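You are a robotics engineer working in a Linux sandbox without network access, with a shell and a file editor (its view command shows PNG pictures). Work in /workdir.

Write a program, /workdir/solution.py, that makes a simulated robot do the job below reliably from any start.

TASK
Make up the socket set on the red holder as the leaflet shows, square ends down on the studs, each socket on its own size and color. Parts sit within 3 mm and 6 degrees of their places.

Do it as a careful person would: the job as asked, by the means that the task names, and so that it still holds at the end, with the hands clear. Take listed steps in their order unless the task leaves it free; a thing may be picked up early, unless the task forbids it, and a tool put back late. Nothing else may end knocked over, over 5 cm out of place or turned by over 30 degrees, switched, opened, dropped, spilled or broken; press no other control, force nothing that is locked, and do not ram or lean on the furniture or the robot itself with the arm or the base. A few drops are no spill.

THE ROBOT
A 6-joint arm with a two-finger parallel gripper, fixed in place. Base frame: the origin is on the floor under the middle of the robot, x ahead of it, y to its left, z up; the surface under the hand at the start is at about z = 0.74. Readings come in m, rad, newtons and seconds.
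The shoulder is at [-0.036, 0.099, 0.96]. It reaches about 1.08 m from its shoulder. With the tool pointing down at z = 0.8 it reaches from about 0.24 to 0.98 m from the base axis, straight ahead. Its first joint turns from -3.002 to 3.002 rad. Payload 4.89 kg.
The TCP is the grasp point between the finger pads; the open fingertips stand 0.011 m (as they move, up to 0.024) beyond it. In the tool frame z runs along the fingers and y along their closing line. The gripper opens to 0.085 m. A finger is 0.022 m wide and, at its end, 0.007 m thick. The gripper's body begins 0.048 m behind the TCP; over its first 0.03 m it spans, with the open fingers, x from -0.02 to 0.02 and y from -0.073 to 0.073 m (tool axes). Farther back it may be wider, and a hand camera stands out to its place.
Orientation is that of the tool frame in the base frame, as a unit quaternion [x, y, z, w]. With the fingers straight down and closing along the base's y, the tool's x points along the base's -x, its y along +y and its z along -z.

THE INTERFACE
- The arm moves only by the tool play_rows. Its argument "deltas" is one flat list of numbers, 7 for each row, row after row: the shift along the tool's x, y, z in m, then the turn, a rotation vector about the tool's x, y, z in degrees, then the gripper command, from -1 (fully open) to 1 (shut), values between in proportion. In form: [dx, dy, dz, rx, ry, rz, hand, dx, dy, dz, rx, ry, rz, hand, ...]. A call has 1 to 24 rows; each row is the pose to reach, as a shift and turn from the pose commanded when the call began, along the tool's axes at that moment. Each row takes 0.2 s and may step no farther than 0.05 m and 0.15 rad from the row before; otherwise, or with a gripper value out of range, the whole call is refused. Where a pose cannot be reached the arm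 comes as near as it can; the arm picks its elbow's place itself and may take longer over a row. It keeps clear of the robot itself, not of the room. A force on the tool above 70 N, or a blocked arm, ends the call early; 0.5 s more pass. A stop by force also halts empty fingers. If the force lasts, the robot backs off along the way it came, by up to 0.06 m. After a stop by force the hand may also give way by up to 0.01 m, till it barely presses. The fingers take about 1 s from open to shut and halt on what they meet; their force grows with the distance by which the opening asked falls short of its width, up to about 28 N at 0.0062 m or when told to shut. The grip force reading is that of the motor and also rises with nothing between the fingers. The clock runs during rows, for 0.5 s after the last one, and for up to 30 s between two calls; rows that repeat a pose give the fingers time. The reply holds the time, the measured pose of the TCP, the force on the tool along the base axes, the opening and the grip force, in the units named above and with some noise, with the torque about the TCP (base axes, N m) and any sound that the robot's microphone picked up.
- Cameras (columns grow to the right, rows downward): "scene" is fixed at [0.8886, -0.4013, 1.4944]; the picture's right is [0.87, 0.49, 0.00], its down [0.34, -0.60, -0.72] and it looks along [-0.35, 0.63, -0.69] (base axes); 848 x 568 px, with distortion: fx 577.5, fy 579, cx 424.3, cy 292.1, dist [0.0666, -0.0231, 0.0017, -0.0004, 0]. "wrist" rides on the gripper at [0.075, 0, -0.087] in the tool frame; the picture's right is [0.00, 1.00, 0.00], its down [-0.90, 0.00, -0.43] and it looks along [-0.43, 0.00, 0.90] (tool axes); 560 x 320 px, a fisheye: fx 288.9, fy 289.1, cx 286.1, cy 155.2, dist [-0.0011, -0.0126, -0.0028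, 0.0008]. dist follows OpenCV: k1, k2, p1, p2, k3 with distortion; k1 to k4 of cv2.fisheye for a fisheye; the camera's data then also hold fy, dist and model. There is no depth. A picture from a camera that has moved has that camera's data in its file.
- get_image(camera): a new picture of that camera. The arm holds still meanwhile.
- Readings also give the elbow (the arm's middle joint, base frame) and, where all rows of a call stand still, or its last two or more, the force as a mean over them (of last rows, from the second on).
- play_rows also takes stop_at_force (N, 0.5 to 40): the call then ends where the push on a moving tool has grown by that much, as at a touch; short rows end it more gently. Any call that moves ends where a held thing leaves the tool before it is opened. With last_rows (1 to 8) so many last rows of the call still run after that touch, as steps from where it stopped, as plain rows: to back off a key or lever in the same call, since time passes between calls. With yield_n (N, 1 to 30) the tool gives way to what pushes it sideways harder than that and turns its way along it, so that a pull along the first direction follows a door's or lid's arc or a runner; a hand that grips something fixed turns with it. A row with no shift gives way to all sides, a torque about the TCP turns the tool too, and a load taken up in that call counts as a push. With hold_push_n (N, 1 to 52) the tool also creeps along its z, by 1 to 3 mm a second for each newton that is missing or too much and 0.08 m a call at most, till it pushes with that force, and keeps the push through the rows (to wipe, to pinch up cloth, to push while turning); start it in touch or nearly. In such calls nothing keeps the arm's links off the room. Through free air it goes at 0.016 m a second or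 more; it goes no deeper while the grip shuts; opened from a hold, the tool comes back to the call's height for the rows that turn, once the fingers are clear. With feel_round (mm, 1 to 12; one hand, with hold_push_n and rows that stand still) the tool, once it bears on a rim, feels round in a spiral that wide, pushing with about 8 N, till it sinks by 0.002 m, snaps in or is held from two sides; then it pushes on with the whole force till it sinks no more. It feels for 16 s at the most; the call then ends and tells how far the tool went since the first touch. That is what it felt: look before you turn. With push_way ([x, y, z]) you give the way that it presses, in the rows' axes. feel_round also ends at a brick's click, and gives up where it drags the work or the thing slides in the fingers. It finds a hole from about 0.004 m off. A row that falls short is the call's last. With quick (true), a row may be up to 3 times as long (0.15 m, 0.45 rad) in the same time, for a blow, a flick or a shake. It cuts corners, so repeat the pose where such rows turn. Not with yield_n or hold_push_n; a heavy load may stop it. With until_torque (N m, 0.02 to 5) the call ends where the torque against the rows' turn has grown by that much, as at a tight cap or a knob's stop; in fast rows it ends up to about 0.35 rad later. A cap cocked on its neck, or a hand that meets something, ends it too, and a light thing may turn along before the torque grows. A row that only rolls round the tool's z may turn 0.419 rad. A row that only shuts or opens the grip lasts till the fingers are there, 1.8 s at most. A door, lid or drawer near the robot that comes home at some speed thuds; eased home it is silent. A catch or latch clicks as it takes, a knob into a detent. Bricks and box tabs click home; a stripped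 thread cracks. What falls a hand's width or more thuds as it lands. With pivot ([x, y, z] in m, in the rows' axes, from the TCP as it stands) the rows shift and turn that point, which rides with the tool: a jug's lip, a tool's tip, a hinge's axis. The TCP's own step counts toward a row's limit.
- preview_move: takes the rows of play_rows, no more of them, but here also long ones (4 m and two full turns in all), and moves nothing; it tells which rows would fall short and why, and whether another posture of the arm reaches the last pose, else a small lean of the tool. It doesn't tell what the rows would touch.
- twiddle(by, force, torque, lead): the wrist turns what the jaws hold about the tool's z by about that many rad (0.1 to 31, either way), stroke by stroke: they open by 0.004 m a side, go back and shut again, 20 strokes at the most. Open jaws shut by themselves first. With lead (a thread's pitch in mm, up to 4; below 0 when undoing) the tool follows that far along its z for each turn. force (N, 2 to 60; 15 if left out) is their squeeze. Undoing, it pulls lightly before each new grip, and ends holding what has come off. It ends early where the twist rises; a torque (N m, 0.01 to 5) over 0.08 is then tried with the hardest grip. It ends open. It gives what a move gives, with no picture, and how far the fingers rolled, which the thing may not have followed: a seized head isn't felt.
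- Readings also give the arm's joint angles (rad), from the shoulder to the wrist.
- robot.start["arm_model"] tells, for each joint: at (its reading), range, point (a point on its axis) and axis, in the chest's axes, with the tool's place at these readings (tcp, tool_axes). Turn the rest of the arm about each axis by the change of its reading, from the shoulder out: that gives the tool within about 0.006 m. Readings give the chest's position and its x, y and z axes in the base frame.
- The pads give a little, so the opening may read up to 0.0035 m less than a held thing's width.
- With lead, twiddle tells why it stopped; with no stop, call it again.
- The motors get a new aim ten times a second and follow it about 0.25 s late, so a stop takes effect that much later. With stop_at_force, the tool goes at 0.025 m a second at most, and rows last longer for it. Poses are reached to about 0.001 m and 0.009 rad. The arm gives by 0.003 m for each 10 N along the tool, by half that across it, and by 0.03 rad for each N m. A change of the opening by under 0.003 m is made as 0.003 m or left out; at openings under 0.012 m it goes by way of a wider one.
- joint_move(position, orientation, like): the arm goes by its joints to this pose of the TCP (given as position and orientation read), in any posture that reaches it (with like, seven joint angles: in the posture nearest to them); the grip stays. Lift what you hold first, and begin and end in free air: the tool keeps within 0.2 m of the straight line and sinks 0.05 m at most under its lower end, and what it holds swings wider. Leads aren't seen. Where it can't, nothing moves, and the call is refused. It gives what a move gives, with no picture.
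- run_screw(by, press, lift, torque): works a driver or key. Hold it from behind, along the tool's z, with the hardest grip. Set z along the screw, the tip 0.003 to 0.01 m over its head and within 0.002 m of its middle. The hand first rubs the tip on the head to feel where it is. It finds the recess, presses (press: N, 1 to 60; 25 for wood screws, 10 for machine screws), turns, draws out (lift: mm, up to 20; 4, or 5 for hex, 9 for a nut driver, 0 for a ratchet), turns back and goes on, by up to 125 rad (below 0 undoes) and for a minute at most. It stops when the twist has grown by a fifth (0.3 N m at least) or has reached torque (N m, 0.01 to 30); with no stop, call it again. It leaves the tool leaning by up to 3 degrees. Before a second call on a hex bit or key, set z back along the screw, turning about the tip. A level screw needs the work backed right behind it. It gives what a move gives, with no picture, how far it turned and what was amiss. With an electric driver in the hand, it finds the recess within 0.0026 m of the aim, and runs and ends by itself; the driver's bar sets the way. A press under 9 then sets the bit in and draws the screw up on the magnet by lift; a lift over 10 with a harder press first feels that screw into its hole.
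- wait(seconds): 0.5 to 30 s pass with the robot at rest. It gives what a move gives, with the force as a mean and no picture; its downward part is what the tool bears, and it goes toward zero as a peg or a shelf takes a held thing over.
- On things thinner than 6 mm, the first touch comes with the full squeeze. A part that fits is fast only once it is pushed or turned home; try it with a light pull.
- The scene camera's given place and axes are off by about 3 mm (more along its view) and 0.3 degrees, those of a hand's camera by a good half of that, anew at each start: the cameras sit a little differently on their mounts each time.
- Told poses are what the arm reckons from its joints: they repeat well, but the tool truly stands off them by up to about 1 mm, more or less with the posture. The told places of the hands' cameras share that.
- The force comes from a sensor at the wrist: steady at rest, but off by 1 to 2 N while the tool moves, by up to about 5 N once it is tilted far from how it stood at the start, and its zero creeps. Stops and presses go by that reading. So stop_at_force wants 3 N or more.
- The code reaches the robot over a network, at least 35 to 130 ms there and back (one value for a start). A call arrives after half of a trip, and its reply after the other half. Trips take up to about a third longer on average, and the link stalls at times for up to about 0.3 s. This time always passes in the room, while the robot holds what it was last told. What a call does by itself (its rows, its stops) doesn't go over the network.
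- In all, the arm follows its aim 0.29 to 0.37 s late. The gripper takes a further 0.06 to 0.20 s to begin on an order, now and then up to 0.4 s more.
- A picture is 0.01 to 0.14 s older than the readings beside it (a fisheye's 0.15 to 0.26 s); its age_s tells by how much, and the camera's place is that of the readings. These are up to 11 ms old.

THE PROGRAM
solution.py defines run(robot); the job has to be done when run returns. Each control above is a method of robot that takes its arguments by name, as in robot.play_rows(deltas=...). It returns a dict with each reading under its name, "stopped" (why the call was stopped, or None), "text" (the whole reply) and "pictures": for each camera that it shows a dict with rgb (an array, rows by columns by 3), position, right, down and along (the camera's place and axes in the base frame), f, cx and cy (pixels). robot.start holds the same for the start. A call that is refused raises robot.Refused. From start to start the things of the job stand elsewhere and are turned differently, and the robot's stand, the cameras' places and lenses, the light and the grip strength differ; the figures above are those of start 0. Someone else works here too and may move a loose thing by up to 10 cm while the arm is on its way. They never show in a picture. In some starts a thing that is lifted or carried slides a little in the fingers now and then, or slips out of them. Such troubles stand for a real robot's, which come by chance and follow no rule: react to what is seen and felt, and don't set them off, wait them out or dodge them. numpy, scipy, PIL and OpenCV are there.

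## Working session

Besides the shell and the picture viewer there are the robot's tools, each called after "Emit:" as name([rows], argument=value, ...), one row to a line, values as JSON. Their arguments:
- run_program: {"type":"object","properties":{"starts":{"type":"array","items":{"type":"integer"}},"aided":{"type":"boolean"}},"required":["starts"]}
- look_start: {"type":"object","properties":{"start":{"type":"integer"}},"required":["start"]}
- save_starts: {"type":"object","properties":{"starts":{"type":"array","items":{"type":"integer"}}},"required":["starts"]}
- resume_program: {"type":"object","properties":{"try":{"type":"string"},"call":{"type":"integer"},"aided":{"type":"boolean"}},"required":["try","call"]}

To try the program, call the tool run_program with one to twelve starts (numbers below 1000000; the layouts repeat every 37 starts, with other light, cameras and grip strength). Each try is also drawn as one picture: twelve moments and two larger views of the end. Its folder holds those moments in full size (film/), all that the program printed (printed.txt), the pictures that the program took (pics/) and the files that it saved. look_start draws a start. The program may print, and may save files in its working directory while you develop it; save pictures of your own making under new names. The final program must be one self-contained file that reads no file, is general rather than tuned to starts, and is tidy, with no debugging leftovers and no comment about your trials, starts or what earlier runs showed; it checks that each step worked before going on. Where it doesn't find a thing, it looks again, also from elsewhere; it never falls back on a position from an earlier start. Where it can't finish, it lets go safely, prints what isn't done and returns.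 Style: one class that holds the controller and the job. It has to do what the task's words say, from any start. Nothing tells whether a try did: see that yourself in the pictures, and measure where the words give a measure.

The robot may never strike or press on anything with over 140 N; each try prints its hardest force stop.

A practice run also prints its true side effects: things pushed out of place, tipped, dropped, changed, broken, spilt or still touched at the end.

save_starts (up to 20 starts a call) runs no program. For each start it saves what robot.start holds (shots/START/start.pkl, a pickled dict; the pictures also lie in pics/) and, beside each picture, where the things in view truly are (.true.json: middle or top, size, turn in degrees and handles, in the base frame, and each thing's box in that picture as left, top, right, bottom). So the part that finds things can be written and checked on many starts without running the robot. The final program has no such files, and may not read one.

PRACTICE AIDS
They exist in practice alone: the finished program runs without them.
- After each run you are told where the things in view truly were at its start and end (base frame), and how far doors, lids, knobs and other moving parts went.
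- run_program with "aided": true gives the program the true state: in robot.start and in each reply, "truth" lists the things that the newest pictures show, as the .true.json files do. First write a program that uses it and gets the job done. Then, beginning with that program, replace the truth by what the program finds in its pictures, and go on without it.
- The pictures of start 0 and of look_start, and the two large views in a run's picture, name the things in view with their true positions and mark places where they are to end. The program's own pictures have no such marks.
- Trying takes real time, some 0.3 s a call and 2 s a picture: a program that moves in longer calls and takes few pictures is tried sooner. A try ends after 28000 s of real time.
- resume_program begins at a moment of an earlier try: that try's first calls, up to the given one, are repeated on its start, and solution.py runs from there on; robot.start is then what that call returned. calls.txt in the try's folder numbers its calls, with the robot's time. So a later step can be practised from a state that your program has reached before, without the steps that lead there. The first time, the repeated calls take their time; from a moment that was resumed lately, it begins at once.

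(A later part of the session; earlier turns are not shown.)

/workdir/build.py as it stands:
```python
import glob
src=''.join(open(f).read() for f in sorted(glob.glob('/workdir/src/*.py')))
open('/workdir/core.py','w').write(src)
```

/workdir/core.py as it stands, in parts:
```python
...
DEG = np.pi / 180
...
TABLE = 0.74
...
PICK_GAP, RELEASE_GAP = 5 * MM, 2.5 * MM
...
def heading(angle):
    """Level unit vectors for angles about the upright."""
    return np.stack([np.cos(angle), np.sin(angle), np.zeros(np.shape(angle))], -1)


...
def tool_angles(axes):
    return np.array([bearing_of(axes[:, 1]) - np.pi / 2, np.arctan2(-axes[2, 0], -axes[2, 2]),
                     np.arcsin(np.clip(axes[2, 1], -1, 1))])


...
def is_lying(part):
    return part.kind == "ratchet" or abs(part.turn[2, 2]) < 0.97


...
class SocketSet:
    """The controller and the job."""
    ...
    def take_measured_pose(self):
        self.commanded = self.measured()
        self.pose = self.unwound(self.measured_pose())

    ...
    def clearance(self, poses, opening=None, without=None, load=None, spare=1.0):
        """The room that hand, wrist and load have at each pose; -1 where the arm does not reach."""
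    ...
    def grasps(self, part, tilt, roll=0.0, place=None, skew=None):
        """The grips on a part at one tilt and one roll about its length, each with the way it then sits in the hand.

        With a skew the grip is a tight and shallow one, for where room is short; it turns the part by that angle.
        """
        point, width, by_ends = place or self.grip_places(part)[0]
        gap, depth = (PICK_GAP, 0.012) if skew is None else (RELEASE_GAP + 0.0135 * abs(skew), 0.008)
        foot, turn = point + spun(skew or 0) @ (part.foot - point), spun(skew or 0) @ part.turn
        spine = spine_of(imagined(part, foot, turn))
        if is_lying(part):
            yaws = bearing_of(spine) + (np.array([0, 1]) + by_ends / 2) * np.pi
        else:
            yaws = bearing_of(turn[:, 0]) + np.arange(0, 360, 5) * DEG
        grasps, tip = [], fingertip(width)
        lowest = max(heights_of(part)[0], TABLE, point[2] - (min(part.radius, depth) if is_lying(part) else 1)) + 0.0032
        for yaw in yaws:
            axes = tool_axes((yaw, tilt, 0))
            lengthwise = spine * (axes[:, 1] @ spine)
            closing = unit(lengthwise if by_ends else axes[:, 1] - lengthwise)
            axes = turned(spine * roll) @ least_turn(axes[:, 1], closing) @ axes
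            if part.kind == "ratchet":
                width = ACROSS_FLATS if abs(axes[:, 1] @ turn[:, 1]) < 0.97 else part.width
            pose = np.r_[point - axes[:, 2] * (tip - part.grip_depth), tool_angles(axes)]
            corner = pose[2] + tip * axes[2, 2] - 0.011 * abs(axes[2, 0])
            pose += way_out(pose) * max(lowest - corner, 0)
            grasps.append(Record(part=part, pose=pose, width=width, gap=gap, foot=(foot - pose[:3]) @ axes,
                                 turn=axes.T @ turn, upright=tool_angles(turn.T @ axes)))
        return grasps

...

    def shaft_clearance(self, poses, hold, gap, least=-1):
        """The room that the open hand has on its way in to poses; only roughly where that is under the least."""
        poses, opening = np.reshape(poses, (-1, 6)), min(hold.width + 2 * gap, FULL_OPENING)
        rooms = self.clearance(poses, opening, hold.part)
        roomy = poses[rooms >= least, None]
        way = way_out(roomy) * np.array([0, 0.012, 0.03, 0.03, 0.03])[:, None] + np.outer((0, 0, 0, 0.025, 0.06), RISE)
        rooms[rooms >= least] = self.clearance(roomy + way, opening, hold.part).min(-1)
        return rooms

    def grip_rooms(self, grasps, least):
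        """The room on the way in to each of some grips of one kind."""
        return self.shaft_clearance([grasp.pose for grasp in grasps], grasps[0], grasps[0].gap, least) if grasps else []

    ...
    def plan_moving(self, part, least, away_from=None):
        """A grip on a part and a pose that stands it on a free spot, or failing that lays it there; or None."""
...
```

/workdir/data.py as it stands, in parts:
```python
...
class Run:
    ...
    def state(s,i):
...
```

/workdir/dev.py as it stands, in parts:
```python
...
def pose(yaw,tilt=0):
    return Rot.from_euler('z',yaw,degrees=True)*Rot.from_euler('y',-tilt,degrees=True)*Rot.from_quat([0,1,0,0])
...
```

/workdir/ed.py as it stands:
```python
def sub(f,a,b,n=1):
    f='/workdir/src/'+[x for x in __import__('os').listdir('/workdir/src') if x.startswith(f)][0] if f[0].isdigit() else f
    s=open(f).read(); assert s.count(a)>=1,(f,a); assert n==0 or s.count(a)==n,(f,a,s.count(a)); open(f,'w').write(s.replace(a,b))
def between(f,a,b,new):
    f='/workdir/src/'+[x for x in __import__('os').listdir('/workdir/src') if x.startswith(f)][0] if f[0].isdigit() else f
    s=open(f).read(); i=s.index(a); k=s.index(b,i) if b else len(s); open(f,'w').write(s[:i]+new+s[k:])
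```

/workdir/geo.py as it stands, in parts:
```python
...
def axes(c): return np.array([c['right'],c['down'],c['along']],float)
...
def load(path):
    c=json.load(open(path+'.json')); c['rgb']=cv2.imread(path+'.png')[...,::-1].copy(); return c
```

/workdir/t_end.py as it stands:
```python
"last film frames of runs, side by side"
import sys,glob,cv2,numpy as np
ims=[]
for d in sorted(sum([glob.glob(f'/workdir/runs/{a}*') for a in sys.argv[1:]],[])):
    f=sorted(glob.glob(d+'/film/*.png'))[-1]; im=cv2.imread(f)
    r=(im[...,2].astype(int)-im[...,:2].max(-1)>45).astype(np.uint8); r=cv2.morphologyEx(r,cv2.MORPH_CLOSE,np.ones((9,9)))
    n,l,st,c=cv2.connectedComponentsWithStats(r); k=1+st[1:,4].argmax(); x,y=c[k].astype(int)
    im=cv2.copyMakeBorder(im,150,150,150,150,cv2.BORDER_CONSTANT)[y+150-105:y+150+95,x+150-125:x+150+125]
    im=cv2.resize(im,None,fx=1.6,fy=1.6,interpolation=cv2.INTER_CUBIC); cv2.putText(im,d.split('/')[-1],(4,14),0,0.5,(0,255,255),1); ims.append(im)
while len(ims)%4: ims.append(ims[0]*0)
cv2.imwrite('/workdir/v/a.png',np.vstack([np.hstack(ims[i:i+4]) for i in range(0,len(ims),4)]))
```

View /workdir/v/a.png

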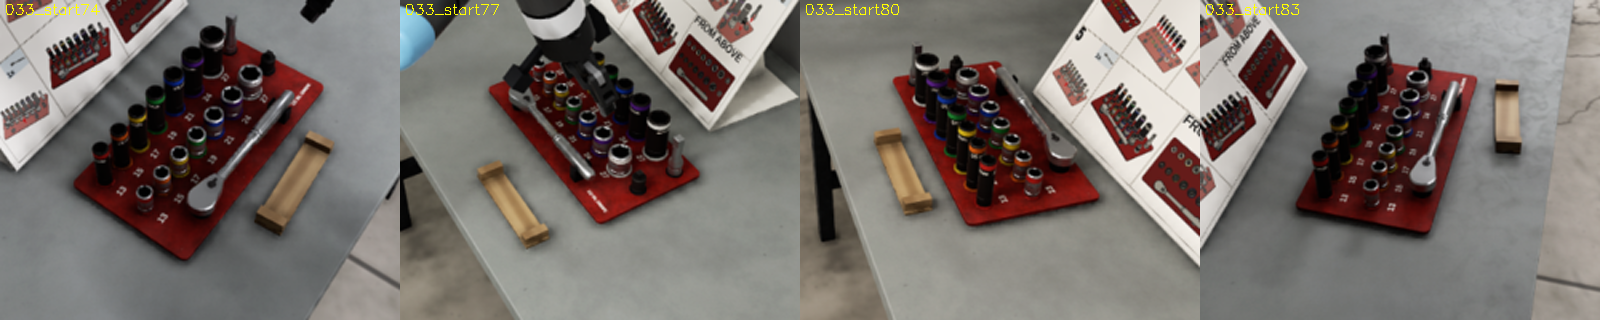

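Emit:
run_program(starts=[26,27,28,29,30,31,32,33,34,35])

```text
start 26: the program ran to its end; ended at 1170 s after 453 calls; force stops 0; side effects: none; picture: runs/034_start26/film.png
truly, at the start (base frame, m): socket holder middle [0.723, 0.343, 0.759], turned -54.0 degrees; red banded socket middle [0.483, 0.484, 0.759], turned 18.0 degrees; red banded deep socket middle [0.687, 0.112, 0.779], turned 178.0 degrees; orange banded socket middle [0.975, 0.175, 0.759], turned -24.0 degrees; orange banded deep socket middle [0.901, -0.031, 0.779], turned 156.0 degrees; yellow banded socket middle [0.612, 0.625, 0.759], turned -169.0 degrees; yellow banded deep socket middle [0.628, 0.097, 0.779], turned -57.0 degrees; green banded socket middle [0.283, 0.52, 0.759], turned 107.0 degrees; green banded deep socket middle [0.51, 0.587, 0.779], turned 90.0 degrees; blue banded socket middle [0.867, 0.122, 0.759], turned -72.0 degrees; blue banded deep socket middle [0.453, 0.56, 0.779], turned -122.0 degrees; purple banded socket middle [0.966, 0.24, 0.759], turned -100.0 degrees; purple banded deep socket middle [0.564, 0.552, 0.779], turned -70.0 degrees; white banded socket middle [0.96, 0.091, 0.759], turned -71.0 degrees; white banded deep socket middle [0.408, 0.506, 0.779], turned 169.0 degrees; square drive adapter middle [0.454, 0.42, 0.759], turned 63.0 degrees
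truly, at the end (base frame, m): socket holder middle [0.723, 0.343, 0.759], turned -54.0 degrees; red banded socket middle [0.628, 0.461, 0.771], turned 129.0 degrees; red banded deep socket middle [0.686, 0.504, 0.791], turned -142.0 degrees; orange banded socket middle [0.65, 0.431, 0.771], turned -52.0 degrees; orange banded deep socket middle [0.708, 0.473, 0.791], turned 129.0 degrees; yellow banded socket middle [0.673, 0.399, 0.771], turned -141.0 degrees; yellow banded deep socket middle [0.731, 0.441, 0.791], turned -51.0 degrees; green banded socket middle [0.697, 0.366, 0.771], turned 129.0 degrees; green banded deep socket middle [0.755, 0.408, 0.791], turned 39.0 degrees; blue banded socket middle [0.722, 0.331, 0.771], turned -51.0 degrees; blue banded deep socket middle [0.78, 0.373, 0.791], turned -51.0 degrees; purple banded socket middle [0.749, 0.293, 0.771], turned -141.0 degrees; purple banded deep socket middle [0.807, 0.335, 0.791], turned -51.0 degrees; white banded socket middle [0.778, 0.253, 0.771], turned -51.0 degrees; white banded deep socket middle [0.837, 0.295, 0.791], turned 129.0 degrees; square drive adapter middle [0.809, 0.21, 0.771], turned 38.0 degrees
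The socket set is made up.

start 27: the program ran to its end; ended at 1266 s after 515 calls; force stops 0; side effects: none; picture: runs/034_start27/film.png
truly, at the start (base frame, m): socket holder middle [0.76, 0.211, 0.759], turned -42.0 degrees; red banded socket middle [0.42, 0.259, 0.759], turned 61.0 degrees; red banded deep socket middle [0.734, -0.056, 0.779], turned -173.0 degrees; orange banded socket middle [0.926, -0.036, 0.759], turned -10.0 degrees; orange banded deep socket middle [0.908, 0.012, 0.779], turned 31.0 degrees; yellow banded socket middle [0.56, 0.36, 0.759], turned 143.0 degrees; yellow banded deep socket middle [1.104, 0.03, 0.779], turned 36.0 degrees; green banded socket middle [0.517, 0.248, 0.759], turned 51.0 degrees; green banded deep socket middle [0.477, 0.427, 0.779], turned -9.0 degrees; blue banded socket middle [0.837, -0.141, 0.759], turned 88.0 degrees; blue banded deep socket middle [0.312, 0.371, 0.779], turned -62.0 degrees; purple banded socket middle [0.969, 0.051, 0.759], turned -160.0 degrees; purple banded deep socket middle [0.849, 0.325, 0.779], turned 133.0 degrees; white banded socket middle [0.634, 0.013, 0.759], turned -102.0 degrees; white banded deep socket middle [0.505, 0.546, 0.779], turned -142.0 degrees; square drive adapter middle [0.577, 0.071, 0.759], turned 34.0 degrees
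truly, at the end (base frame, m): socket holder middle [0.76, 0.211, 0.759], turned -42.0 degrees; red banded socket middle [0.641, 0.307, 0.771], turned 51.0 degrees; red banded deep socket middle [0.689, 0.36, 0.791], turned -129.0 degrees; orange banded socket middle [0.67, 0.281, 0.771], turned -39.0 degrees; orange banded deep socket middle [0.717, 0.335, 0.791], turned 51.0 degrees; yellow banded socket middle [0.699, 0.255, 0.771], turned 51.0 degrees; yellow banded deep socket middle [0.747, 0.309, 0.791], turned 51.0 degrees; green banded socket middle [0.729, 0.228, 0.771], turned 50.0 degrees; green banded deep socket middle [0.777, 0.282, 0.791], turned 51.0 degrees; blue banded socket middle [0.762, 0.199, 0.771], turned 51.0 degrees; blue banded deep socket middle [0.81, 0.253, 0.791], turned -39.0 degrees; purple banded socket middle [0.796, 0.168, 0.771], turned -129.0 degrees; purple banded deep socket middle [0.844, 0.222, 0.791], turned 141.0 degrees; white banded socket middle [0.834, 0.135, 0.771], turned -39.0 degrees; white banded deep socket middle [0.881, 0.189, 0.791], turned -130.0 degrees; square drive adapter middle [0.873, 0.1, 0.771], turned -39.0 degrees
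Starting afresh: the fingers shut to 0.0 mm on the white short socket.
Starting afresh: the white short socket is no longer where it was.
Starting afresh: a neighbour of the blue short socket is no longer where it was.
Starting afresh: a neighbour of the blue short socket is no longer where it was.
The socket set is made up.

start 28: the program ran to its end; ended at 1156 s after 483 calls; force stops 0; side effects: none; picture: runs/034_start28/film.png
truly, at the start (base frame, m): socket holder middle [0.737, 0.127, 0.759], turned -44.0 degrees; red banded socket middle [0.47, 0.309, 0.759], turned -67.0 degrees; red banded deep socket middle [0.755, -0.161, 0.779], turned 91.0 degrees; orange banded socket middle [0.582, -0.014, 0.759], turned 59.0 degrees; orange banded deep socket middle [1.023, -0.027, 0.779], turned 72.0 degrees; yellow banded socket middle [0.554, 0.503, 0.759], turned -164.0 degrees; yellow banded deep socket middle [0.773, -0.099, 0.779], turned 61.0 degrees; green banded socket middle [0.699, 0.515, 0.759], turned 49.0 degrees; green banded deep socket middle [0.437, 0.214, 0.779], turned -94.0 degrees; blue banded socket middle [1.075, 0.12, 0.759], turned 60.0 degrees; blue banded deep socket middle [0.49, 0.256, 0.779], turned 118.0 degrees; purple banded socket middle [0.85, -0.092, 0.759], turned 132.0 degrees; purple banded deep socket middle [0.66, 0.379, 0.779], turned -115.0 degrees; white banded socket middle [0.924, -0.06, 0.759], turned -115.0 degrees; white banded deep socket middle [0.435, 0.419, 0.779], turned -39.0 degrees; square drive adapter middle [0.407, 0.315, 0.759], turned 74.0 degrees
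truly, at the end (base frame, m): socket holder middle [0.737, 0.128, 0.759], turned -44.0 degrees; red banded socket middle [0.623, 0.228, 0.771], turned -41.0 degrees; red banded deep socket middle [0.673, 0.279, 0.791], turned 48.0 degrees; orange banded socket middle [0.65, 0.201, 0.771], turned 49.0 degrees; orange banded deep socket middle [0.7, 0.253, 0.791], turned -132.0 degrees; yellow banded socket middle [0.678, 0.174, 0.771], turned -131.0 degrees; yellow banded deep socket middle [0.728, 0.226, 0.791], turned 139.0 degrees; green banded socket middle [0.708, 0.145, 0.771], turned 139.0 degrees; green banded deep socket middle [0.758, 0.197, 0.791], turned -41.0 degrees; blue banded socket middle [1.134, 0.133, 0.759], turned 67.0 degrees; blue banded deep socket middle [0.789, 0.167, 0.791], turned 139.0 degrees; purple banded socket middle [0.772, 0.083, 0.771], turned 139.0 degrees; purple banded deep socket middle [0.822, 0.135, 0.791], turned -41.0 degrees; white banded socket middle [0.808, 0.048, 0.771], turned -41.0 degrees; white banded deep socket middle [0.858, 0.1, 0.791], turned -41.0 degrees; square drive adapter middle [0.845, 0.012, 0.771], turned 49.0 degrees
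Starting afresh: the fingers shut to 0.0 mm on the blue short socket.
Starting afresh: the blue short socket is no longer where it was.
Starting afresh: there is no room to grip the blue short socket.
Starting afresh: there is no room to grip the blue short socket.
Starting afresh: there is no room to grip the blue short socket.
Starting afresh: there is no room to grip the blue short socket.
Starting afresh: there is no room to grip the blue short socket.
Starting afresh: there is no room to grip the blue short socket.
Starting afresh: there is no room to grip the blue short socket.
Starting afresh: there is no room to grip the blue short socket.
Starting afresh: there is no room to grip the blue short socket.
Starting afresh: there is no room to grip the blue short socket.
Not done: blue short socket.

start 29: the program ran to its end; ended at 1027 s after 415 calls; force stops 0; side effects: none; picture: runs/034_start29/film.png
truly, at the start (base frame, m): socket holder middle [0.679, 0.407, 0.759], turned 133.0 degrees; red banded socket middle [0.374, 0.632, 0.759], turned -131.0 degrees; red banded deep socket middle [0.854, 0.056, 0.779], turned -75.0 degrees; orange banded socket middle [0.904, 0.424, 0.759], turned 102.0 degrees; orange banded deep socket middle [0.812, 0.191, 0.779], turned -158.0 degrees; yellow banded socket middle [0.469, 0.56, 0.759], turned 112.0 degrees; yellow banded deep socket middle [0.661, 0.13, 0.779], turned -33.0 degrees; green banded socket middle [0.387, 0.553, 0.759], turned 28.0 degrees; green banded deep socket middle [0.436, 0.5, 0.779], turned -162.0 degrees; blue banded socket middle [0.975, 0.137, 0.759], turned 46.0 degrees; blue banded deep socket middle [0.686, 0.634, 0.779], turned -145.0 degrees;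 purple banded socket middle [0.89, 0.275, 0.759], turned -167.0 degrees; purple banded deep socket middle [0.582, 0.64, 0.779], turned -15.0 degrees; white banded socket middle [0.997, 0.268, 0.759], turned 28.0 degrees; white banded deep socket middle [0.447, 0.412, 0.779], turned 30.0 degrees; square drive adapter middle [0.331, 0.455, 0.759], turned 96.0 degrees
truly, at the end (base frame, m): socket holder middle [0.679, 0.407, 0.759], turned 133.0 degrees; red banded socket middle [0.789, 0.302, 0.771], turned -134.0 degrees; red banded deep socket middle [0.736, 0.253, 0.791], turned -44.0 degrees; orange banded socket middle [0.763, 0.329, 0.771], turned -134.0 degrees; orange banded deep socket middle [0.711, 0.28, 0.791], turned -134.0 degrees; yellow banded socket middle [0.736, 0.358, 0.771], turned 46.0 degrees; yellow banded deep socket middle [0.684, 0.309, 0.791], turned 46.0 degrees; green banded socket middle [0.708, 0.388, 0.771], turned 46.0 degrees; green banded deep socket middle [0.656, 0.339, 0.791], turned -135.0 degrees; blue banded socket middle [0.679, 0.419, 0.771], turned -134.0 degrees; blue banded deep socket middle [0.626, 0.37, 0.791], turned -134.0 degrees; purple banded socket middle [0.647, 0.453, 0.771], turned 136.0 degrees; purple banded deep socket middle [0.594, 0.404, 0.791], turned 46.0 degrees; white banded socket middle [0.613, 0.49, 0.771], turned -44.0 degrees; white banded deep socket middle [0.56, 0.44, 0.791], turned 46.0 degrees; square drive adapter middle [0.577, 0.528, 0.771], turned 136.0 degrees
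The socket set is made up.

start 30: the program ran to its end; ended at 1112 s after 434 calls; force stops 0; side effects: none; picture: runs/034_start30/film.png
truly, at the start (base frame, m): socket holder middle [0.45, 0.425, 0.759], turned -46.0 degrees; red banded socket middle [0.108, 0.686, 0.759], turned -146.0 degrees; red banded deep socket middle [0.631, 0.183, 0.779], turned -105.0 degrees; orange banded socket middle [0.8, 0.259, 0.759], turned 18.0 degrees; orange banded deep socket middle [0.808, 0.411, 0.779], turned -169.0 degrees; yellow banded socket middle [0.205, 0.541, 0.759], turned 172.0 degrees; yellow banded deep socket middle [0.752, 0.368, 0.779], turned 92.0 degrees; green banded socket middle [0.284, 0.687, 0.759], turned -20.0 degrees; green banded deep socket middle [0.237, 0.719, 0.779], turned -146.0 degrees; blue banded socket middle [0.71, 0.227, 0.759], turned 84.0 degrees; blue banded deep socket middle [0.226, 0.627, 0.779], turned 89.0 degrees; purple banded socket middle [0.667, 0.066, 0.759], turned 25.0 degrees; purple banded deep socket middle [0.117, 0.614, 0.779], turned -168.0 degrees; white banded socket middle [0.653, 0.268, 0.759], turned 33.0 degrees; white banded deep socket middle [0.256, 0.798, 0.779], turned -20.0 degrees; square drive adapter middle [0.262, 0.307, 0.759], turned -50.0 degrees
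truly, at the end (base frame, m): socket holder middle [0.45, 0.425, 0.759], turned -46.0 degrees; red banded socket middle [0.339, 0.529, 0.771], turned 137.0 degrees; red banded deep socket middle [0.391, 0.579, 0.791], turned -134.0 degrees; orange banded socket middle [0.365, 0.502, 0.771], turned -43.0 degrees; orange banded deep socket middle [0.417, 0.552, 0.791], turned -133.0 degrees; yellow banded socket middle [0.393, 0.474, 0.771], turned 137.0 degrees; yellow banded deep socket middle [0.444, 0.524, 0.791], turned 137.0 degrees; green banded socket middle [0.421, 0.444, 0.771], turned 47.0 degrees; green banded deep socket middle [0.473, 0.494, 0.791], turned 137.0 degrees; blue banded socket middle [0.451, 0.413, 0.771], turned 137.0 degrees; blue banded deep socket middle [0.503, 0.463, 0.791], turned 47.0 degrees; purple banded socket middle [0.483, 0.38, 0.771], turned 47.0 degrees; purple banded deep socket middle [0.535, 0.43, 0.791], turned 136.0 degrees; white banded socket middle [0.518, 0.344, 0.771], turned -43.0 degrees; white banded deep socket middle [0.57, 0.394, 0.791], turned -43.0 degrees; square drive adapter middle [0.554, 0.306, 0.771], turned -133.0 degrees
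The socket set is made up.

start 31: the program ran to its end; ended at 1169 s after 467 calls; force stops 0; side effects: none; picture: runs/034_start31/film.png
truly, at the start (base frame, m): socket holder middle [0.627, 0.345, 0.759], turned -46.0 degrees; red banded socket middle [0.363, 0.483, 0.759], turned -158.0 degrees; red banded deep socket middle [0.897, 0.167, 0.779], turned 110.0 degrees; orange banded socket middle [0.881, 0.024, 0.759], turned 54.0 degrees; orange banded deep socket middle [0.985, 0.166, 0.779], turned 156.0 degrees; yellow banded socket middle [0.379, 0.363, 0.759], turned -79.0 degrees; yellow banded deep socket middle [0.805, 0.066, 0.779], turned 131.0 degrees; green banded socket middle [0.418, 0.496, 0.759], turned 55.0 degrees; green banded deep socket middle [0.479, 0.649, 0.779], turned 134.0 degrees; blue banded socket middle [0.74, 0.439, 0.759], turned 73.0 degrees; blue banded deep socket middle [0.253, 0.472, 0.779], turned 11.0 degrees; purple banded socket middle [0.754, 0.123, 0.759], turned -44.0 degrees; purple banded deep socket middle [0.323, 0.383, 0.779], turned -152.0 degrees; white banded socket middle [0.823, 0.193, 0.759], turned 143.0 degrees; white banded deep socket middle [0.543, 0.611, 0.779], turned 148.0 degrees; square drive adapter middle [0.313, 0.503, 0.759], turned 115.0 degrees
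truly, at the end (base frame, m): socket holder middle [0.627, 0.345, 0.759], turned -46.0 degrees; red banded socket middle [0.516, 0.449, 0.771], turned -133.0 degrees; red banded deep socket middle [0.567, 0.499, 0.791], turned 137.0 degrees; orange banded socket middle [0.542, 0.422, 0.771], turned 47.0 degrees; orange banded deep socket middle [0.594, 0.472, 0.791], turned -133.0 degrees; yellow banded socket middle [0.569, 0.393, 0.771], turned -43.0 degrees; yellow banded deep socket middle [0.621, 0.444, 0.791], turned 137.0 degrees; green banded socket middle [0.598, 0.364, 0.771], turned -43.0 degrees; green banded deep socket middle [0.65, 0.414, 0.791], turned 137.0 degrees; blue banded socket middle [0.628, 0.333, 0.771], turned 47.0 degrees; blue banded deep socket middle [0.68, 0.383, 0.791], turned -43.0 degrees; purple banded socket middle [0.66, 0.3, 0.771], turned -43.0 degrees; purple banded deep socket middle [0.712, 0.35, 0.791], turned 137.0 degrees; white banded socket middle [0.695, 0.264, 0.771], turned 47.0 degrees; white banded deep socket middle [0.747, 0.314, 0.791], turned 136.0 degrees; square drive adapter middle [0.732, 0.227, 0.771], turned 137.0 degrees
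Starting afresh: the fingers shut to 0.0 mm on the yellow short socket.
Starting afresh: the yellow short socket is no longer where it was.
The socket set is made up.

start 32: the program ran to its end; ended at 1130 s after 460 calls; force stops 0; side effects: none; picture: runs/034_start32/film.png
truly, at the start (base frame, m): socket holder middle [0.739, 0.212, 0.759], turned -47.0 degrees; red banded socket middle [0.357, 0.318, 0.759], turned 16.0 degrees; red banded deep socket middle [0.942, -0.096, 0.779], turned -148.0 degrees; orange banded socket middle [0.656, 0.003, 0.759], turned -125.0 degrees; orange banded deep socket middle [0.929, 0.071, 0.779], turned 112.0 degrees; yellow banded socket middle [0.768, 0.395, 0.759], turned 38.0 degrees; yellow banded deep socket middle [0.772, -0.086, 0.779], turned 19.0 degrees; green banded socket middle [0.516, 0.332, 0.759], turned -56.0 degrees; green banded deep socket middle [0.378, 0.484, 0.779], turned 139.0 degrees; blue banded socket middle [0.621, 0.037, 0.759], turned -133.0 degrees; blue banded deep socket middle [0.421, 0.303, 0.779], turned -167.0 degrees; purple banded socket middle [1.047, 0.191, 0.759], turned 37.0 degrees; purple banded deep socket middle [0.285, 0.445, 0.779], turned -149.0 degrees; white banded socket middle [0.883, -0.027, 0.759], turned -94.0 degrees; white banded deep socket middle [0.511, 0.504, 0.779], turned 80.0 degrees; square drive adapter middle [0.402, 0.358, 0.759], turned -125.0 degrees
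truly, at the end (base frame, m): socket holder middle [0.739, 0.213, 0.759], turned -47.0 degrees; red banded socket middle [0.63, 0.319, 0.771], turned -45.0 degrees; red banded deep socket middle [0.683, 0.368, 0.791], turned -135.0 degrees; orange banded socket middle [0.656, 0.291, 0.771], turned -135.0 degrees; orange banded deep socket middle [0.709, 0.34, 0.791], turned 135.0 degrees; yellow banded socket middle [0.682, 0.262, 0.771], turned -45.0 degrees; yellow banded deep socket middle [0.735, 0.311, 0.791], turned 45.0 degrees; green banded socket middle [0.71, 0.232, 0.771], turned -45.0 degrees; green banded deep socket middle [0.763, 0.281, 0.791], turned 135.0 degrees; blue banded socket middle [0.739, 0.2, 0.771], turned -139.0 degrees; blue banded deep socket middle [0.792, 0.249, 0.791], turned -135.0 degrees; purple banded socket middle [0.771, 0.166, 0.771], turned 45.0 degrees; purple banded deep socket middle [0.824, 0.215, 0.791], turned 135.0 degrees; white banded socket middle [0.804, 0.129, 0.771], turned -135.0 degrees; white banded deep socket middle [0.857, 0.178, 0.791], turned 135.0 degrees; square drive adapter middle [0.84, 0.091, 0.771], turned -45.0 degrees
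Starting afresh: the fingers shut to 0.0 mm on the blue short socket.
Starting afresh: the blue short socket is no longer where it was.
The socket set is made up.

start 33: the program ran to its end; ended at 1094 s after 437 calls; force stops 0; side effects: none; picture: runs/034_start33/film.png
truly, at the start (base frame, m): socket holder middle [0.721, 0.288, 0.759], turned -38.0 degrees; red banded socket middle [0.374, 0.526, 0.759], turned 8.0 degrees; red banded deep socket middle [0.934, -0.101, 0.779], turned 116.0 degrees; orange banded socket middle [0.976, 0.058, 0.759], turned 88.0 degrees; orange banded deep socket middle [0.698, 0.016, 0.779], turned -139.0 degrees; yellow banded socket middle [0.273, 0.439, 0.759], turned -180.0 degrees; yellow banded deep socket middle [0.845, -0.06, 0.779], turned -149.0 degrees; green banded socket middle [0.419, 0.277, 0.759], turned -43.0 degrees; green banded deep socket middle [0.409, 0.583, 0.779], turned 31.0 degrees; blue banded socket middle [0.951, 0.182, 0.759], turned -141.0 degrees; blue banded deep socket middle [0.458, 0.507, 0.779], turned 137.0 degrees; purple banded socket middle [0.86, 0.064, 0.759], turned -46.0 degrees; purple banded deep socket middle [0.584, 0.501, 0.779], turned 70.0 degrees; white banded socket middle [1.034, 0.263, 0.759], turned 128.0 degrees; white banded deep socket middle [0.535, 0.617, 0.779], turned -178.0 degrees; square drive adapter middle [0.517, 0.455, 0.759], turned -76.0 degrees
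truly, at the end (base frame, m): socket holder middle [0.721, 0.288, 0.759], turned -38.0 degrees; red banded socket middle [0.596, 0.375, 0.771], turned 55.0 degrees; red banded deep socket middle [0.64, 0.432, 0.791], turned 145.0 degrees; orange banded socket middle [0.625, 0.351, 0.771], turned 55.0 degrees; orange banded deep socket middle [0.669, 0.408, 0.791], turned -125.0 degrees; yellow banded socket middle [0.657, 0.328, 0.771], turned -125.0 degrees; yellow banded deep socket middle [0.701, 0.385, 0.791], turned -125.0 degrees; green banded socket middle [0.689, 0.303, 0.771], turned 55.0 degrees; green banded deep socket middle [0.733, 0.359, 0.791], turned 55.0 degrees; blue banded socket middle [0.723, 0.276, 0.771], turned 145.0 degrees; blue banded deep socket middle [0.767, 0.333, 0.791], turned 145.0 degrees; purple banded socket middle [0.76, 0.248, 0.771], turned -35.0 degrees; purple banded deep socket middle [0.804, 0.305, 0.791], turned 55.0 degrees; white banded socket middle [0.8, 0.217, 0.771], turned 55.0 degrees; white banded deep socket middle [0.844, 0.274, 0.791], turned -125.0 degrees; square drive adapter middle [0.841, 0.185, 0.771], turned -125.0 degrees
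The socket set is made up.

start 34: the program ran to its end; ended at 1159 s after 469 calls; force stops 0; side effects: none; picture: runs/034_start34/film.png
truly, at the start (base frame, m): socket holder middle [0.633, 0.199, 0.759], turned -49.0 degrees; red banded socket middle [0.421, 0.11, 0.759], turned 135.0 degrees; red banded deep socket middle [0.775, -0.136, 0.779], turned 99.0 degrees; orange banded socket middle [0.992, -0.131, 0.759], turned -103.0 degrees; orange banded deep socket middle [0.735, -0.177, 0.779], turned 28.0 degrees; yellow banded socket middle [0.277, 0.251, 0.759], turned 149.0 degrees; yellow banded deep socket middle [0.925, 0.007, 0.779], turned 177.0 degrees; green banded socket middle [0.226, 0.354, 0.759], turned 53.0 degrees; green banded deep socket middle [0.404, 0.297, 0.779], turned 107.0 degrees; blue banded socket middle [0.937, 0.102, 0.759], turned 35.0 degrees; blue banded deep socket middle [0.373, 0.209, 0.779], turned 64.0 degrees; purple banded socket middle [0.854, 0.081, 0.759], turned 151.0 degrees; purple banded deep socket middle [0.394, 0.37, 0.779], turned -104.0 degrees; white banded socket middle [0.877, -0.093, 0.759], turned -165.0 degrees; white banded deep socket middle [0.342, 0.316, 0.779], turned 38.0 degrees; square drive adapter middle [0.505, 0.468, 0.759], turned 173.0 degrees
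truly, at the end (base frame, m): socket holder middle [0.633, 0.199, 0.759], turned -49.0 degrees; red banded socket middle [0.528, 0.309, 0.771], turned 133.0 degrees; red banded deep socket middle [0.583, 0.356, 0.791], turned 133.0 degrees; orange banded socket middle [0.553, 0.28, 0.771], turned -137.0 degrees; orange banded deep socket middle [0.607, 0.327, 0.791], turned 43.0 degrees; yellow banded socket middle [0.578, 0.251, 0.771], turned -137.0 degrees; yellow banded deep socket middle [0.633, 0.297, 0.791], turned 133.0 degrees; green banded socket middle [0.605, 0.22, 0.771], turned 43.0 degrees; green banded deep socket middle [0.659, 0.266, 0.791], turned 133.0 degrees; blue banded socket middle [0.633, 0.187, 0.771], turned 43.0 degrees; blue banded deep socket middle [0.688, 0.234, 0.791], turned 133.0 degrees; purple banded socket middle [0.663, 0.152, 0.771], turned 133.0 degrees; purple banded deep socket middle [0.718, 0.198, 0.791], turned -137.0 degrees; white banded socket middle [0.696, 0.114, 0.771], turned -137.0 degrees; white banded deep socket middle [0.75, 0.16, 0.791], turned 43.0 degrees; square drive adapter middle [0.73, 0.074, 0.771], turned 133.0 degrees
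Starting afresh: the yellow deep socket slipped out of the fingers.
Starting afresh: the orange short socket slipped out of the fingers.
The socket set is made up.

start 35: the program ran to its end; ended at 1183 s after 466 calls; force stops 0; side effects: none; picture: runs/034_start35/film.png
truly, at the start (base frame, m): socket holder middle [0.725, 0.315, 0.759], turned -45.0 degrees; red banded socket middle [0.899, 0.355, 0.759], turned -175.0 degrees; red banded deep socket middle [0.703, 0.046, 0.779], turned 86.0 degrees; orange banded socket middle [1.021, 0.209, 0.759], turned 5.0 degrees; orange banded deep socket middle [0.848, 0.024, 0.779], turned 154.0 degrees; yellow banded socket middle [0.741, 0.489, 0.759], turned 165.0 degrees; yellow banded deep socket middle [1.0, 0.132, 0.779], turned -87.0 degrees; green banded socket middle [0.483, 0.466, 0.759], turned -57.0 degrees; green banded deep socket middle [0.49, 0.234, 0.779], turned 160.0 degrees; blue banded socket middle [0.941, 0.215, 0.759], turned -8.0 degrees; blue banded deep socket middle [0.729, 0.62, 0.779], turned 75.0 degrees; purple banded socket middle [1.041, 0.052, 0.759], turned -89.0 degrees; purple banded deep socket middle [0.467, 0.362, 0.779], turned 143.0 degrees; white banded socket middle [0.947, 0.092, 0.759], turned 153.0 degrees; white banded deep socket middle [0.479, 0.576, 0.779], turned -171.0 degrees; square drive adapter middle [0.633, 0.73, 0.759], turned 76.0 degrees
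truly, at the end (base frame, m): socket holder middle [0.725, 0.315, 0.759], turned -45.0 degrees; red banded socket middle [0.612, 0.417, 0.771], turned -132.0 degrees; red banded deep socket middle [0.663, 0.468, 0.791], turned 48.0 degrees; orange banded socket middle [0.638, 0.39, 0.771], turned -43.0 degrees; orange banded deep socket middle [0.689, 0.441, 0.791], turned 138.0 degrees; yellow banded socket middle [0.666, 0.362, 0.771], turned -132.0 degrees; yellow banded deep socket middle [0.717, 0.413, 0.791], turned 47.0 degrees; green banded socket middle [0.695, 0.333, 0.771], turned -42.0 degrees; green banded deep socket middle [0.746, 0.384, 0.791], turned -133.0 degrees; blue banded socket middle [0.726, 0.303, 0.771], turned 48.0 degrees; blue banded deep socket middle [0.777, 0.354, 0.791], turned 48.0 degrees; purple banded socket middle [0.758, 0.27, 0.771], turned -42.0 degrees; purple banded deep socket middle [0.809, 0.321, 0.791], turned 138.0 degrees; white banded socket middle [0.794, 0.235, 0.771], turned 138.0 degrees; white banded deep socket middle [0.845, 0.286, 0.791], turned 138.0 degrees; square drive adapter middle [0.831, 0.198, 0.771], turned 138.0 degrees
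Starting afresh: the blue deep socket slipped out of the fingers.
The socket set is made up.
```

```bash
cd /workdir && cp solution.py fallback2.py && python t_end.py 034_
```

```text
(no output)
```

View /workdir/v/a.png

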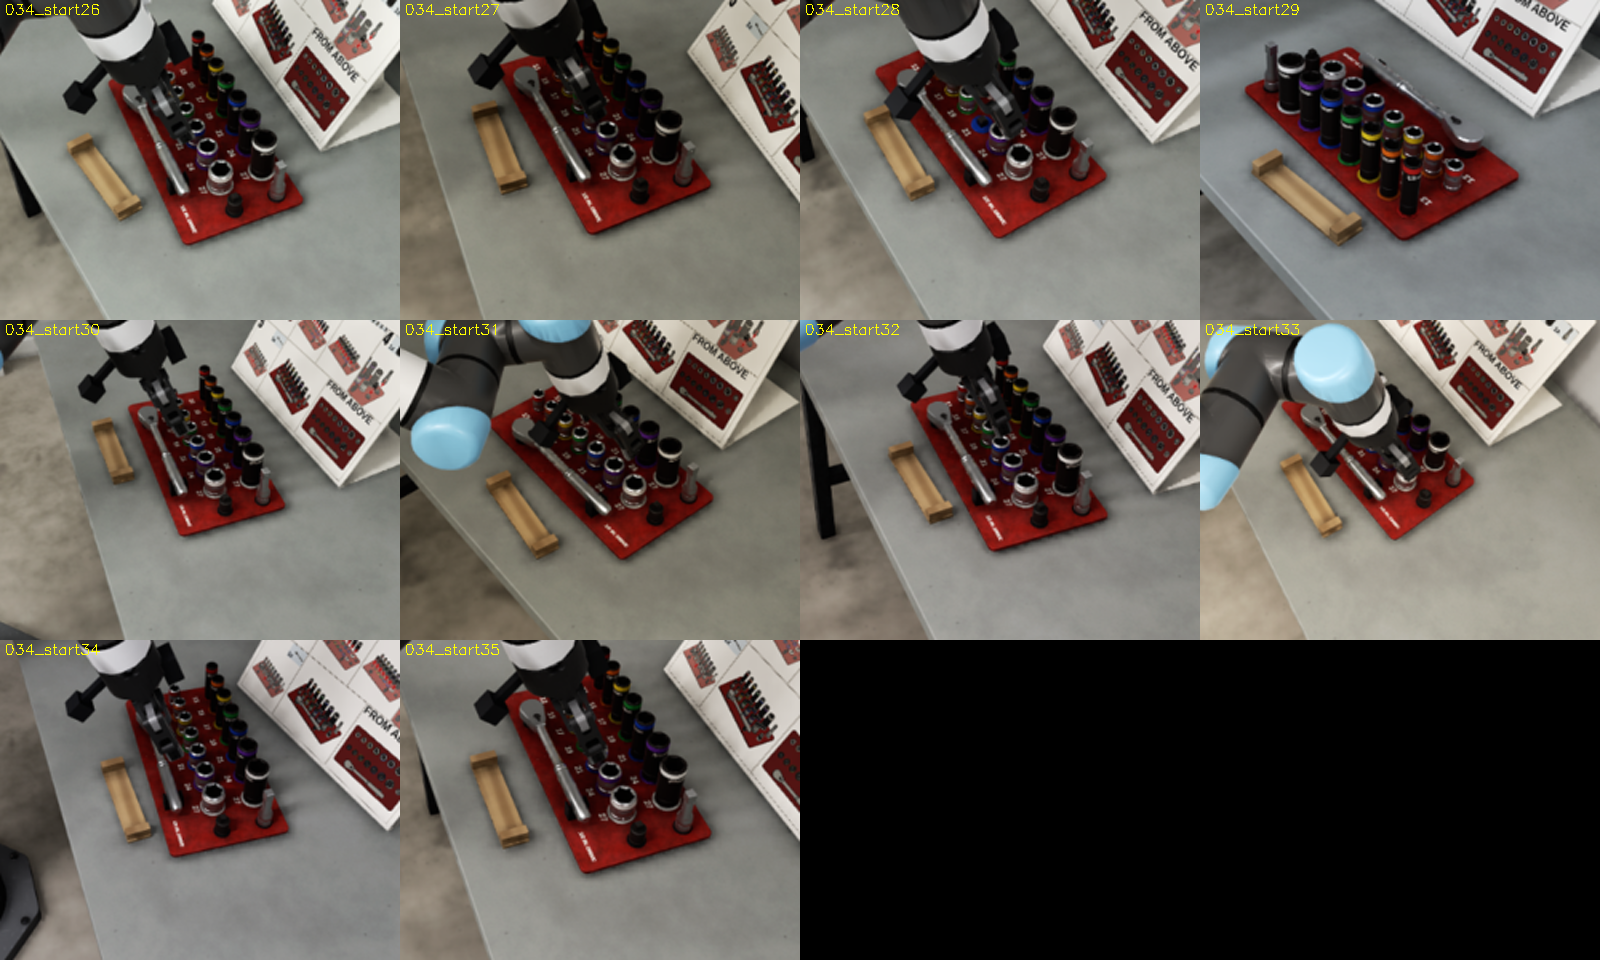

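View /workdir/runs/034_start28/film.png

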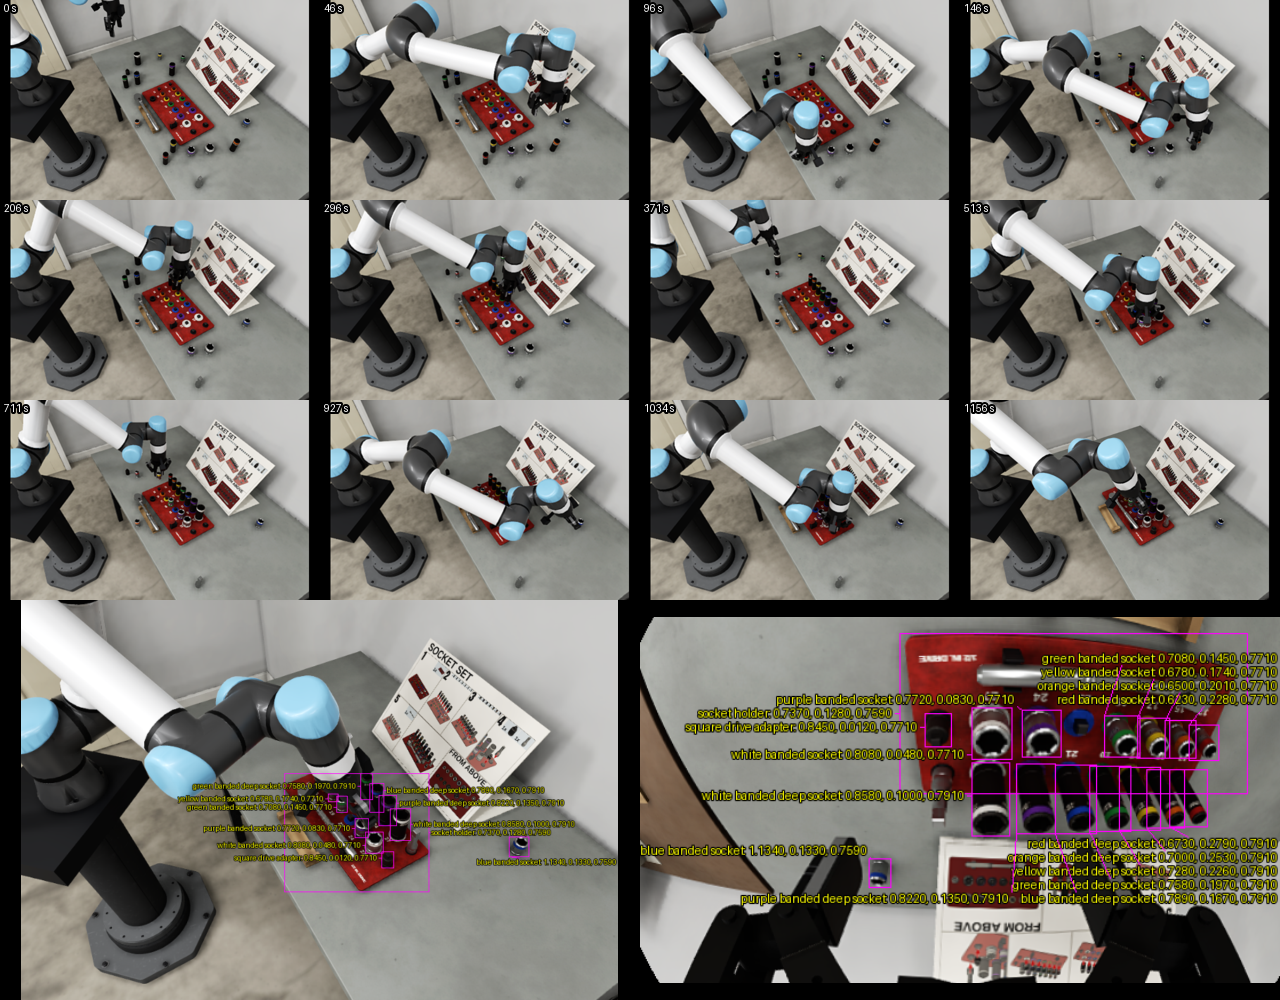

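Emit:
save_starts(starts=[26,27,28,29,30,31,32,33,34,35])

```text
shots/26: start.pkl, pics/000_scene.true.json, pics/000_wrist.true.json
shots/27: start.pkl, pics/000_scene.true.json, pics/000_wrist.true.json
shots/28: start.pkl, pics/000_scene.true.json, pics/000_wrist.true.json
shots/29: start.pkl, pics/000_scene.true.json, pics/000_wrist.true.json
shots/30: start.pkl, pics/000_scene.true.json, pics/000_wrist.true.json
shots/31: start.pkl, pics/000_scene.true.json, pics/000_wrist.true.json
shots/32: start.pkl, pics/000_scene.true.json, pics/000_wrist.true.json
shots/33: start.pkl, pics/000_scene.true.json, pics/000_wrist.true.json
shots/34: start.pkl, pics/000_scene.true.json, pics/000_wrist.true.json
shots/35: start.pkl, pics/000_scene.true.json, pics/000_wrist.true.json
```

```bash
cd /workdir && ls shots | tr '\n' ' '; cat t_far.py
```

```text
0 1 10 11 12 13 14 15 16 17 18 19 2 20 21 22 23 24 25 26 27 28 29 3 30 31 32 33 34 35 4 5 6 7 8 9 from data import *
r=Run('014_start3'); j=r.state(24); j.table=r.meta[24]['table']; j.take_measured_pose()
p=j.parts[1]; print(j.pose, j.posture(j.pose).stretch, p.foot)
pl=j.plan_fitting(p,LEAST_ROOM); print(pl and pl[0].pose); pl=pl or j.plan_moving(p,LEAST_ROOM); g=pl[0]; print(g.pose,np.round(g.pose[3:]/DEG))
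pose=j.unwound(g.pose); near=j.above(p,pose,g.width); j.opening=g.width+0.01; goal=near+RISE*0.012
s,e=j.clear_above(j.pose),j.clear_above(goal); print(s,e,j.clearance([s,e]),j.posture(np.array([s,e,pose])).stretch)
np.set_printoptions(precision=3,suppress=True,linewidth=200)
for w in ([[]]+j.ways(s,e))[:14]:
    w=[s,*w,e]; print([round(j.line_clearance(a,b).min(),3) for a,b in zip(w[:-1],w[1:])])
print([ (round(min([j.line_clearance(a,b).min() for a,b in zip(([s]+w+[e])[:-1],([s]+w+[e])[1:])]),3).item()) for w in j.ways(s,e)])
st=pickle.load(open('/workdir/shots/0/start.pkl','rb')); print(st['arm_model']['range'])
```

```bash
cd /workdir && cat > t_reach.py <<'EOF'
from data import *
for n in range(36):
    st=pickle.load(open(f'shots/{n}/start.pkl','rb')); j=SocketSet(Record(start=st))
    T=json.load(open(f'shots/{n}/pics/000_scene.true.json')); T=T if isinstance(T,list) else T.get('things',T)
    d=sorted([(round(float(np.linalg.norm(np.array(t['centre'][:2])-j.shoulder[:2])),3),t['name']) for t in T if 'centre' in t and ('socket' in t['name'] or 'adapter' in t['name'])])
    print(n,j.shoulder,d[-1],d[-2][0],d[0])
EOF
python t_reach.py
```

```text
0 [0.06 0.   0.96] (0.857, 'purple banded socket') 0.827 (0.351, 'blue banded deep socket')
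1 [0.06 0.   0.96] (0.968, 'orange banded socket') 0.945 (0.503, 'square drive adapter')
2 [0.06 0.   0.96] (0.91, 'purple banded socket') 0.854 (0.387, 'green banded deep socket')
3 [0.06 0.   0.96] (0.962, 'orange banded deep socket') 0.95 (0.451, 'blue banded deep socket')
4 [ 0.06 -0.    0.96] (1.006, 'purple banded socket') 0.948 (0.407, 'green banded socket')
5 [0.06 0.   0.96] (1.005, 'red banded deep socket') 0.974 (0.503, 'green banded socket')
6 [0.06 0.   0.96] (0.998, 'orange banded deep socket') 0.95 (0.504, 'green banded deep socket')
7 [ 0.06 -0.    0.96] (0.917, 'purple banded socket') 0.853 (0.444, 'red banded socket')
8 [0.06 0.   0.96] (0.943, 'yellow banded deep socket') 0.811 (0.41, 'green banded deep socket')
9 [0.06 0.   0.96] (0.963, 'orange banded socket') 0.938 (0.41, 'yellow banded socket')
10 [0.06 0.   0.96] (0.943, 'red banded deep socket') 0.899 (0.453, 'purple banded deep socket')
11 [0.06 0.   0.96] (0.9, 'purple banded socket') 0.898 (0.499, 'yellow banded socket')
12 [0.06 0.   0.96] (0.94, 'white banded deep socket') 0.903 (0.535, 'red banded socket')
13 [0.06 0.   0.96] (1.021, 'purple banded socket') 0.907 (0.434, 'green banded socket')
14 [0.06 0.   0.96] (0.901, 'orange banded deep socket') 0.868 (0.41, 'blue banded deep socket')
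15 [0.06 0.   0.96] (1.05, 'purple banded socket') 0.97 (0.525, 'yellow banded socket')
16 [0.06 0.   0.96] (0.839, 'red banded deep socket') 0.816 (0.373, 'square drive adapter')
17 [0.06 0.   0.96] (0.976, 'blue banded socket') 0.973 (0.399, 'white banded deep socket')
18 [0.06 0.   0.96] (0.933, 'yellow banded deep socket') 0.79 (0.325, 'square drive adapter')
19 [0.06 0.   0.96] (0.898, 'white banded deep socket') 0.866 (0.531, 'yellow banded deep socket')
20 [0.06 0.   0.96] (0.998, 'orange banded deep socket') 0.936 (0.555, 'red banded socket')
21 [0.06 0.   0.96] (0.884, 'red banded socket') 0.837 (0.462, 'yellow banded deep socket')
22 [ 0.06 -0.    0.96] (1.005, 'yellow banded deep socket') 0.996 (0.484, 'purple banded deep socket')
23 [0.06 0.   0.96] (1.008, 'purple banded socket') 0.906 (0.51, 'green banded deep socket')
24 [ 0.06 -0.    0.96] (1.014, 'blue banded socket') 0.951 (0.505, 'blue banded deep socket')
25 [0.06 0.   0.96] (0.923, 'purple banded socket') 0.92 (0.516, 'square drive adapter')
26 [0.06 0.   0.96] (0.937, 'purple banded socket') 0.931 (0.566, 'green banded socket')
27 [ 0.06 -0.    0.96] (1.044, 'yellow banded deep socket') 0.91 (0.444, 'red banded socket')
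28 [0.06 0.   0.96] (1.022, 'blue banded socket') 0.963 (0.434, 'green banded deep socket')
29 [0.06 0.   0.96] (0.974, 'white banded socket') 0.944 (0.529, 'square drive adapter')
30 [0.06 0.   0.96] (0.853, 'orange banded deep socket') 0.822 (0.367, 'square drive adapter')
31 [0.06 0.   0.96] (0.94, 'orange banded deep socket') 0.853 (0.465, 'purple banded deep socket')
32 [0.06 0.   0.96] (1.005, 'purple banded socket') 0.887 (0.435, 'red banded socket')
33 [ 0.06 -0.    0.96] (1.009, 'white banded socket') 0.918 (0.454, 'green banded socket')
34 [0.06 0.   0.96] (0.941, 'orange banded socket') 0.883 (0.332, 'yellow banded socket')
35 [ 0.06 -0.    0.96] (0.983, 'orange banded socket') 0.982 (0.49, 'green banded deep socket')
```

```bash
cd /workdir && cat > t_reach2.py <<'EOF'
"how far out a standing part can be fetched"
from data import *
import time
r=Run('022_start22'); j=r.state(12); j.table=r.meta[13]['table']; j.take_measured_pose(); j.note=lambda *w:0
for p in j.parts: p.foot=None
for k in (0,6,7,9,13,14,15):
    p=j.parts[k]; out=[]
    for R in np.arange(1.04,1.12,0.005):
        p.foot=np.r_[(j.shoulder+heading(-5*DEG)*R)[:2],TABLE]; p.turn=np.eye(3)
        t=time.time(); pl=j.plan_moving(p,0)
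        if not pl: break
        g=pl[0]; out=[round(R,3),np.round(g.pose[3:]/DEG),round(time.time()-t,1)]
    print(p.name,out); p.foot=None
EOF
python t_reach2.py
```

```text
red deep socket [np.float64(1.07), array([ 0., 60.,  0.]), 0.2]
white deep socket [np.float64(1.07), array([ 0., 60.,  0.]), 0.2]
white short socket [np.float64(1.065), array([ 0., 48.,  0.]), 0.2]
blue short socket [np.float64(1.065), array([ 0., 48.,  0.]), 0.2]
red short socket [np.float64(1.065), array([ 5., 48.,  0.]), 0.2]
adapter [np.float64(1.065), array([ 5., 48.,  0.]), 0.2]
extension [np.float64(1.075), array([-5., 60.,  0.]), 0.2]
```

```bash
cd /workdir && python - <<'EOF'
from ed import *
sub('70','''        With a skew the grip is a tight and shallow one, for where room is short; it turns the part by that angle.
        """''','''        With a skew the grip is a tight and shallow one, for where room or reach is short; it turns the part that much.
        """''')
sub('70','''        gap, depth = (PICK_GAP, 0.012) if skew is None else (RELEASE_GAP + 0.0135 * abs(skew), 0.008)
''','''        gap, depth, spare = (PICK_GAP, 0.012, 1) if skew is None else (RELEASE_GAP + 0.0135 * abs(skew), 0.008, 0.2)
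        past = part.grip_depth if skew is None or is_lying(part) else 0.003
''')
sub('70','''(tip - part.grip_depth), tool_angles(axes)]''','''(tip - past), tool_angles(axes)]''')
sub('70','''            grasps.append(Record(part=part, pose=pose, width=width, gap=gap, foot=(foot - pose[:3]) @ axes,
                                 turn=axes.T @ turn, upright=tool_angles(turn.T @ axes)))''','''            grasps.append(Record(part=part, pose=pose, width=width, gap=gap, spare=spare, turn=axes.T @ turn,
                                 foot=(foot - pose[:3]) @ axes, upright=tool_angles(turn.T @ axes)))''')
sub('70','''    def shaft_clearance(self, poses, hold, gap, least=-1):''','''    def shaft_clearance(self, poses, hold, gap, least=-1, spare=1.0):''')
sub('70','''        rooms = self.clearance(poses, opening, hold.part)
''','''        rooms = self.clearance(poses, opening, hold.part, spare=spare)
''')
sub('70','''self.clearance(roomy + way, opening, hold.part).min(-1)''','''self.clearance(roomy + way, opening, hold.part, spare=spare).min(-1)''')
sub('70','''        return self.shaft_clearance([grasp.pose for grasp in grasps], grasps[0], grasps[0].gap, least) if grasps else []''',
'''        poses = [grasp.pose for grasp in grasps]
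        return self.shaft_clearance(poses, grasps[0], grasps[0].gap, least, grasps[0].spare) if grasps else []''')
EOF
python build.py; sed -i 's/1.12,0.005/1.12,0.002/' t_reach2.py; python t_reach2.py
```

```text
red deep socket [np.float64(1.094), array([ 0., 60.,  0.]), 1.2]
white deep socket [np.float64(1.092), array([ 0., 60.,  0.]), 1.1]
white short socket [np.float64(1.078), array([ 0., 48.,  0.]), 0.3]
blue short socket [np.float64(1.08), array([ 0., 48.,  0.]), 1.2]
red short socket [np.float64(1.08), array([ 0., 48.,  0.]), 0.6]
adapter [np.float64(1.078), array([ 0., 48.,  0.]), 0.7]
extension [np.float64(1.092), array([ 0., 60.,  0.]), 2.1]
```

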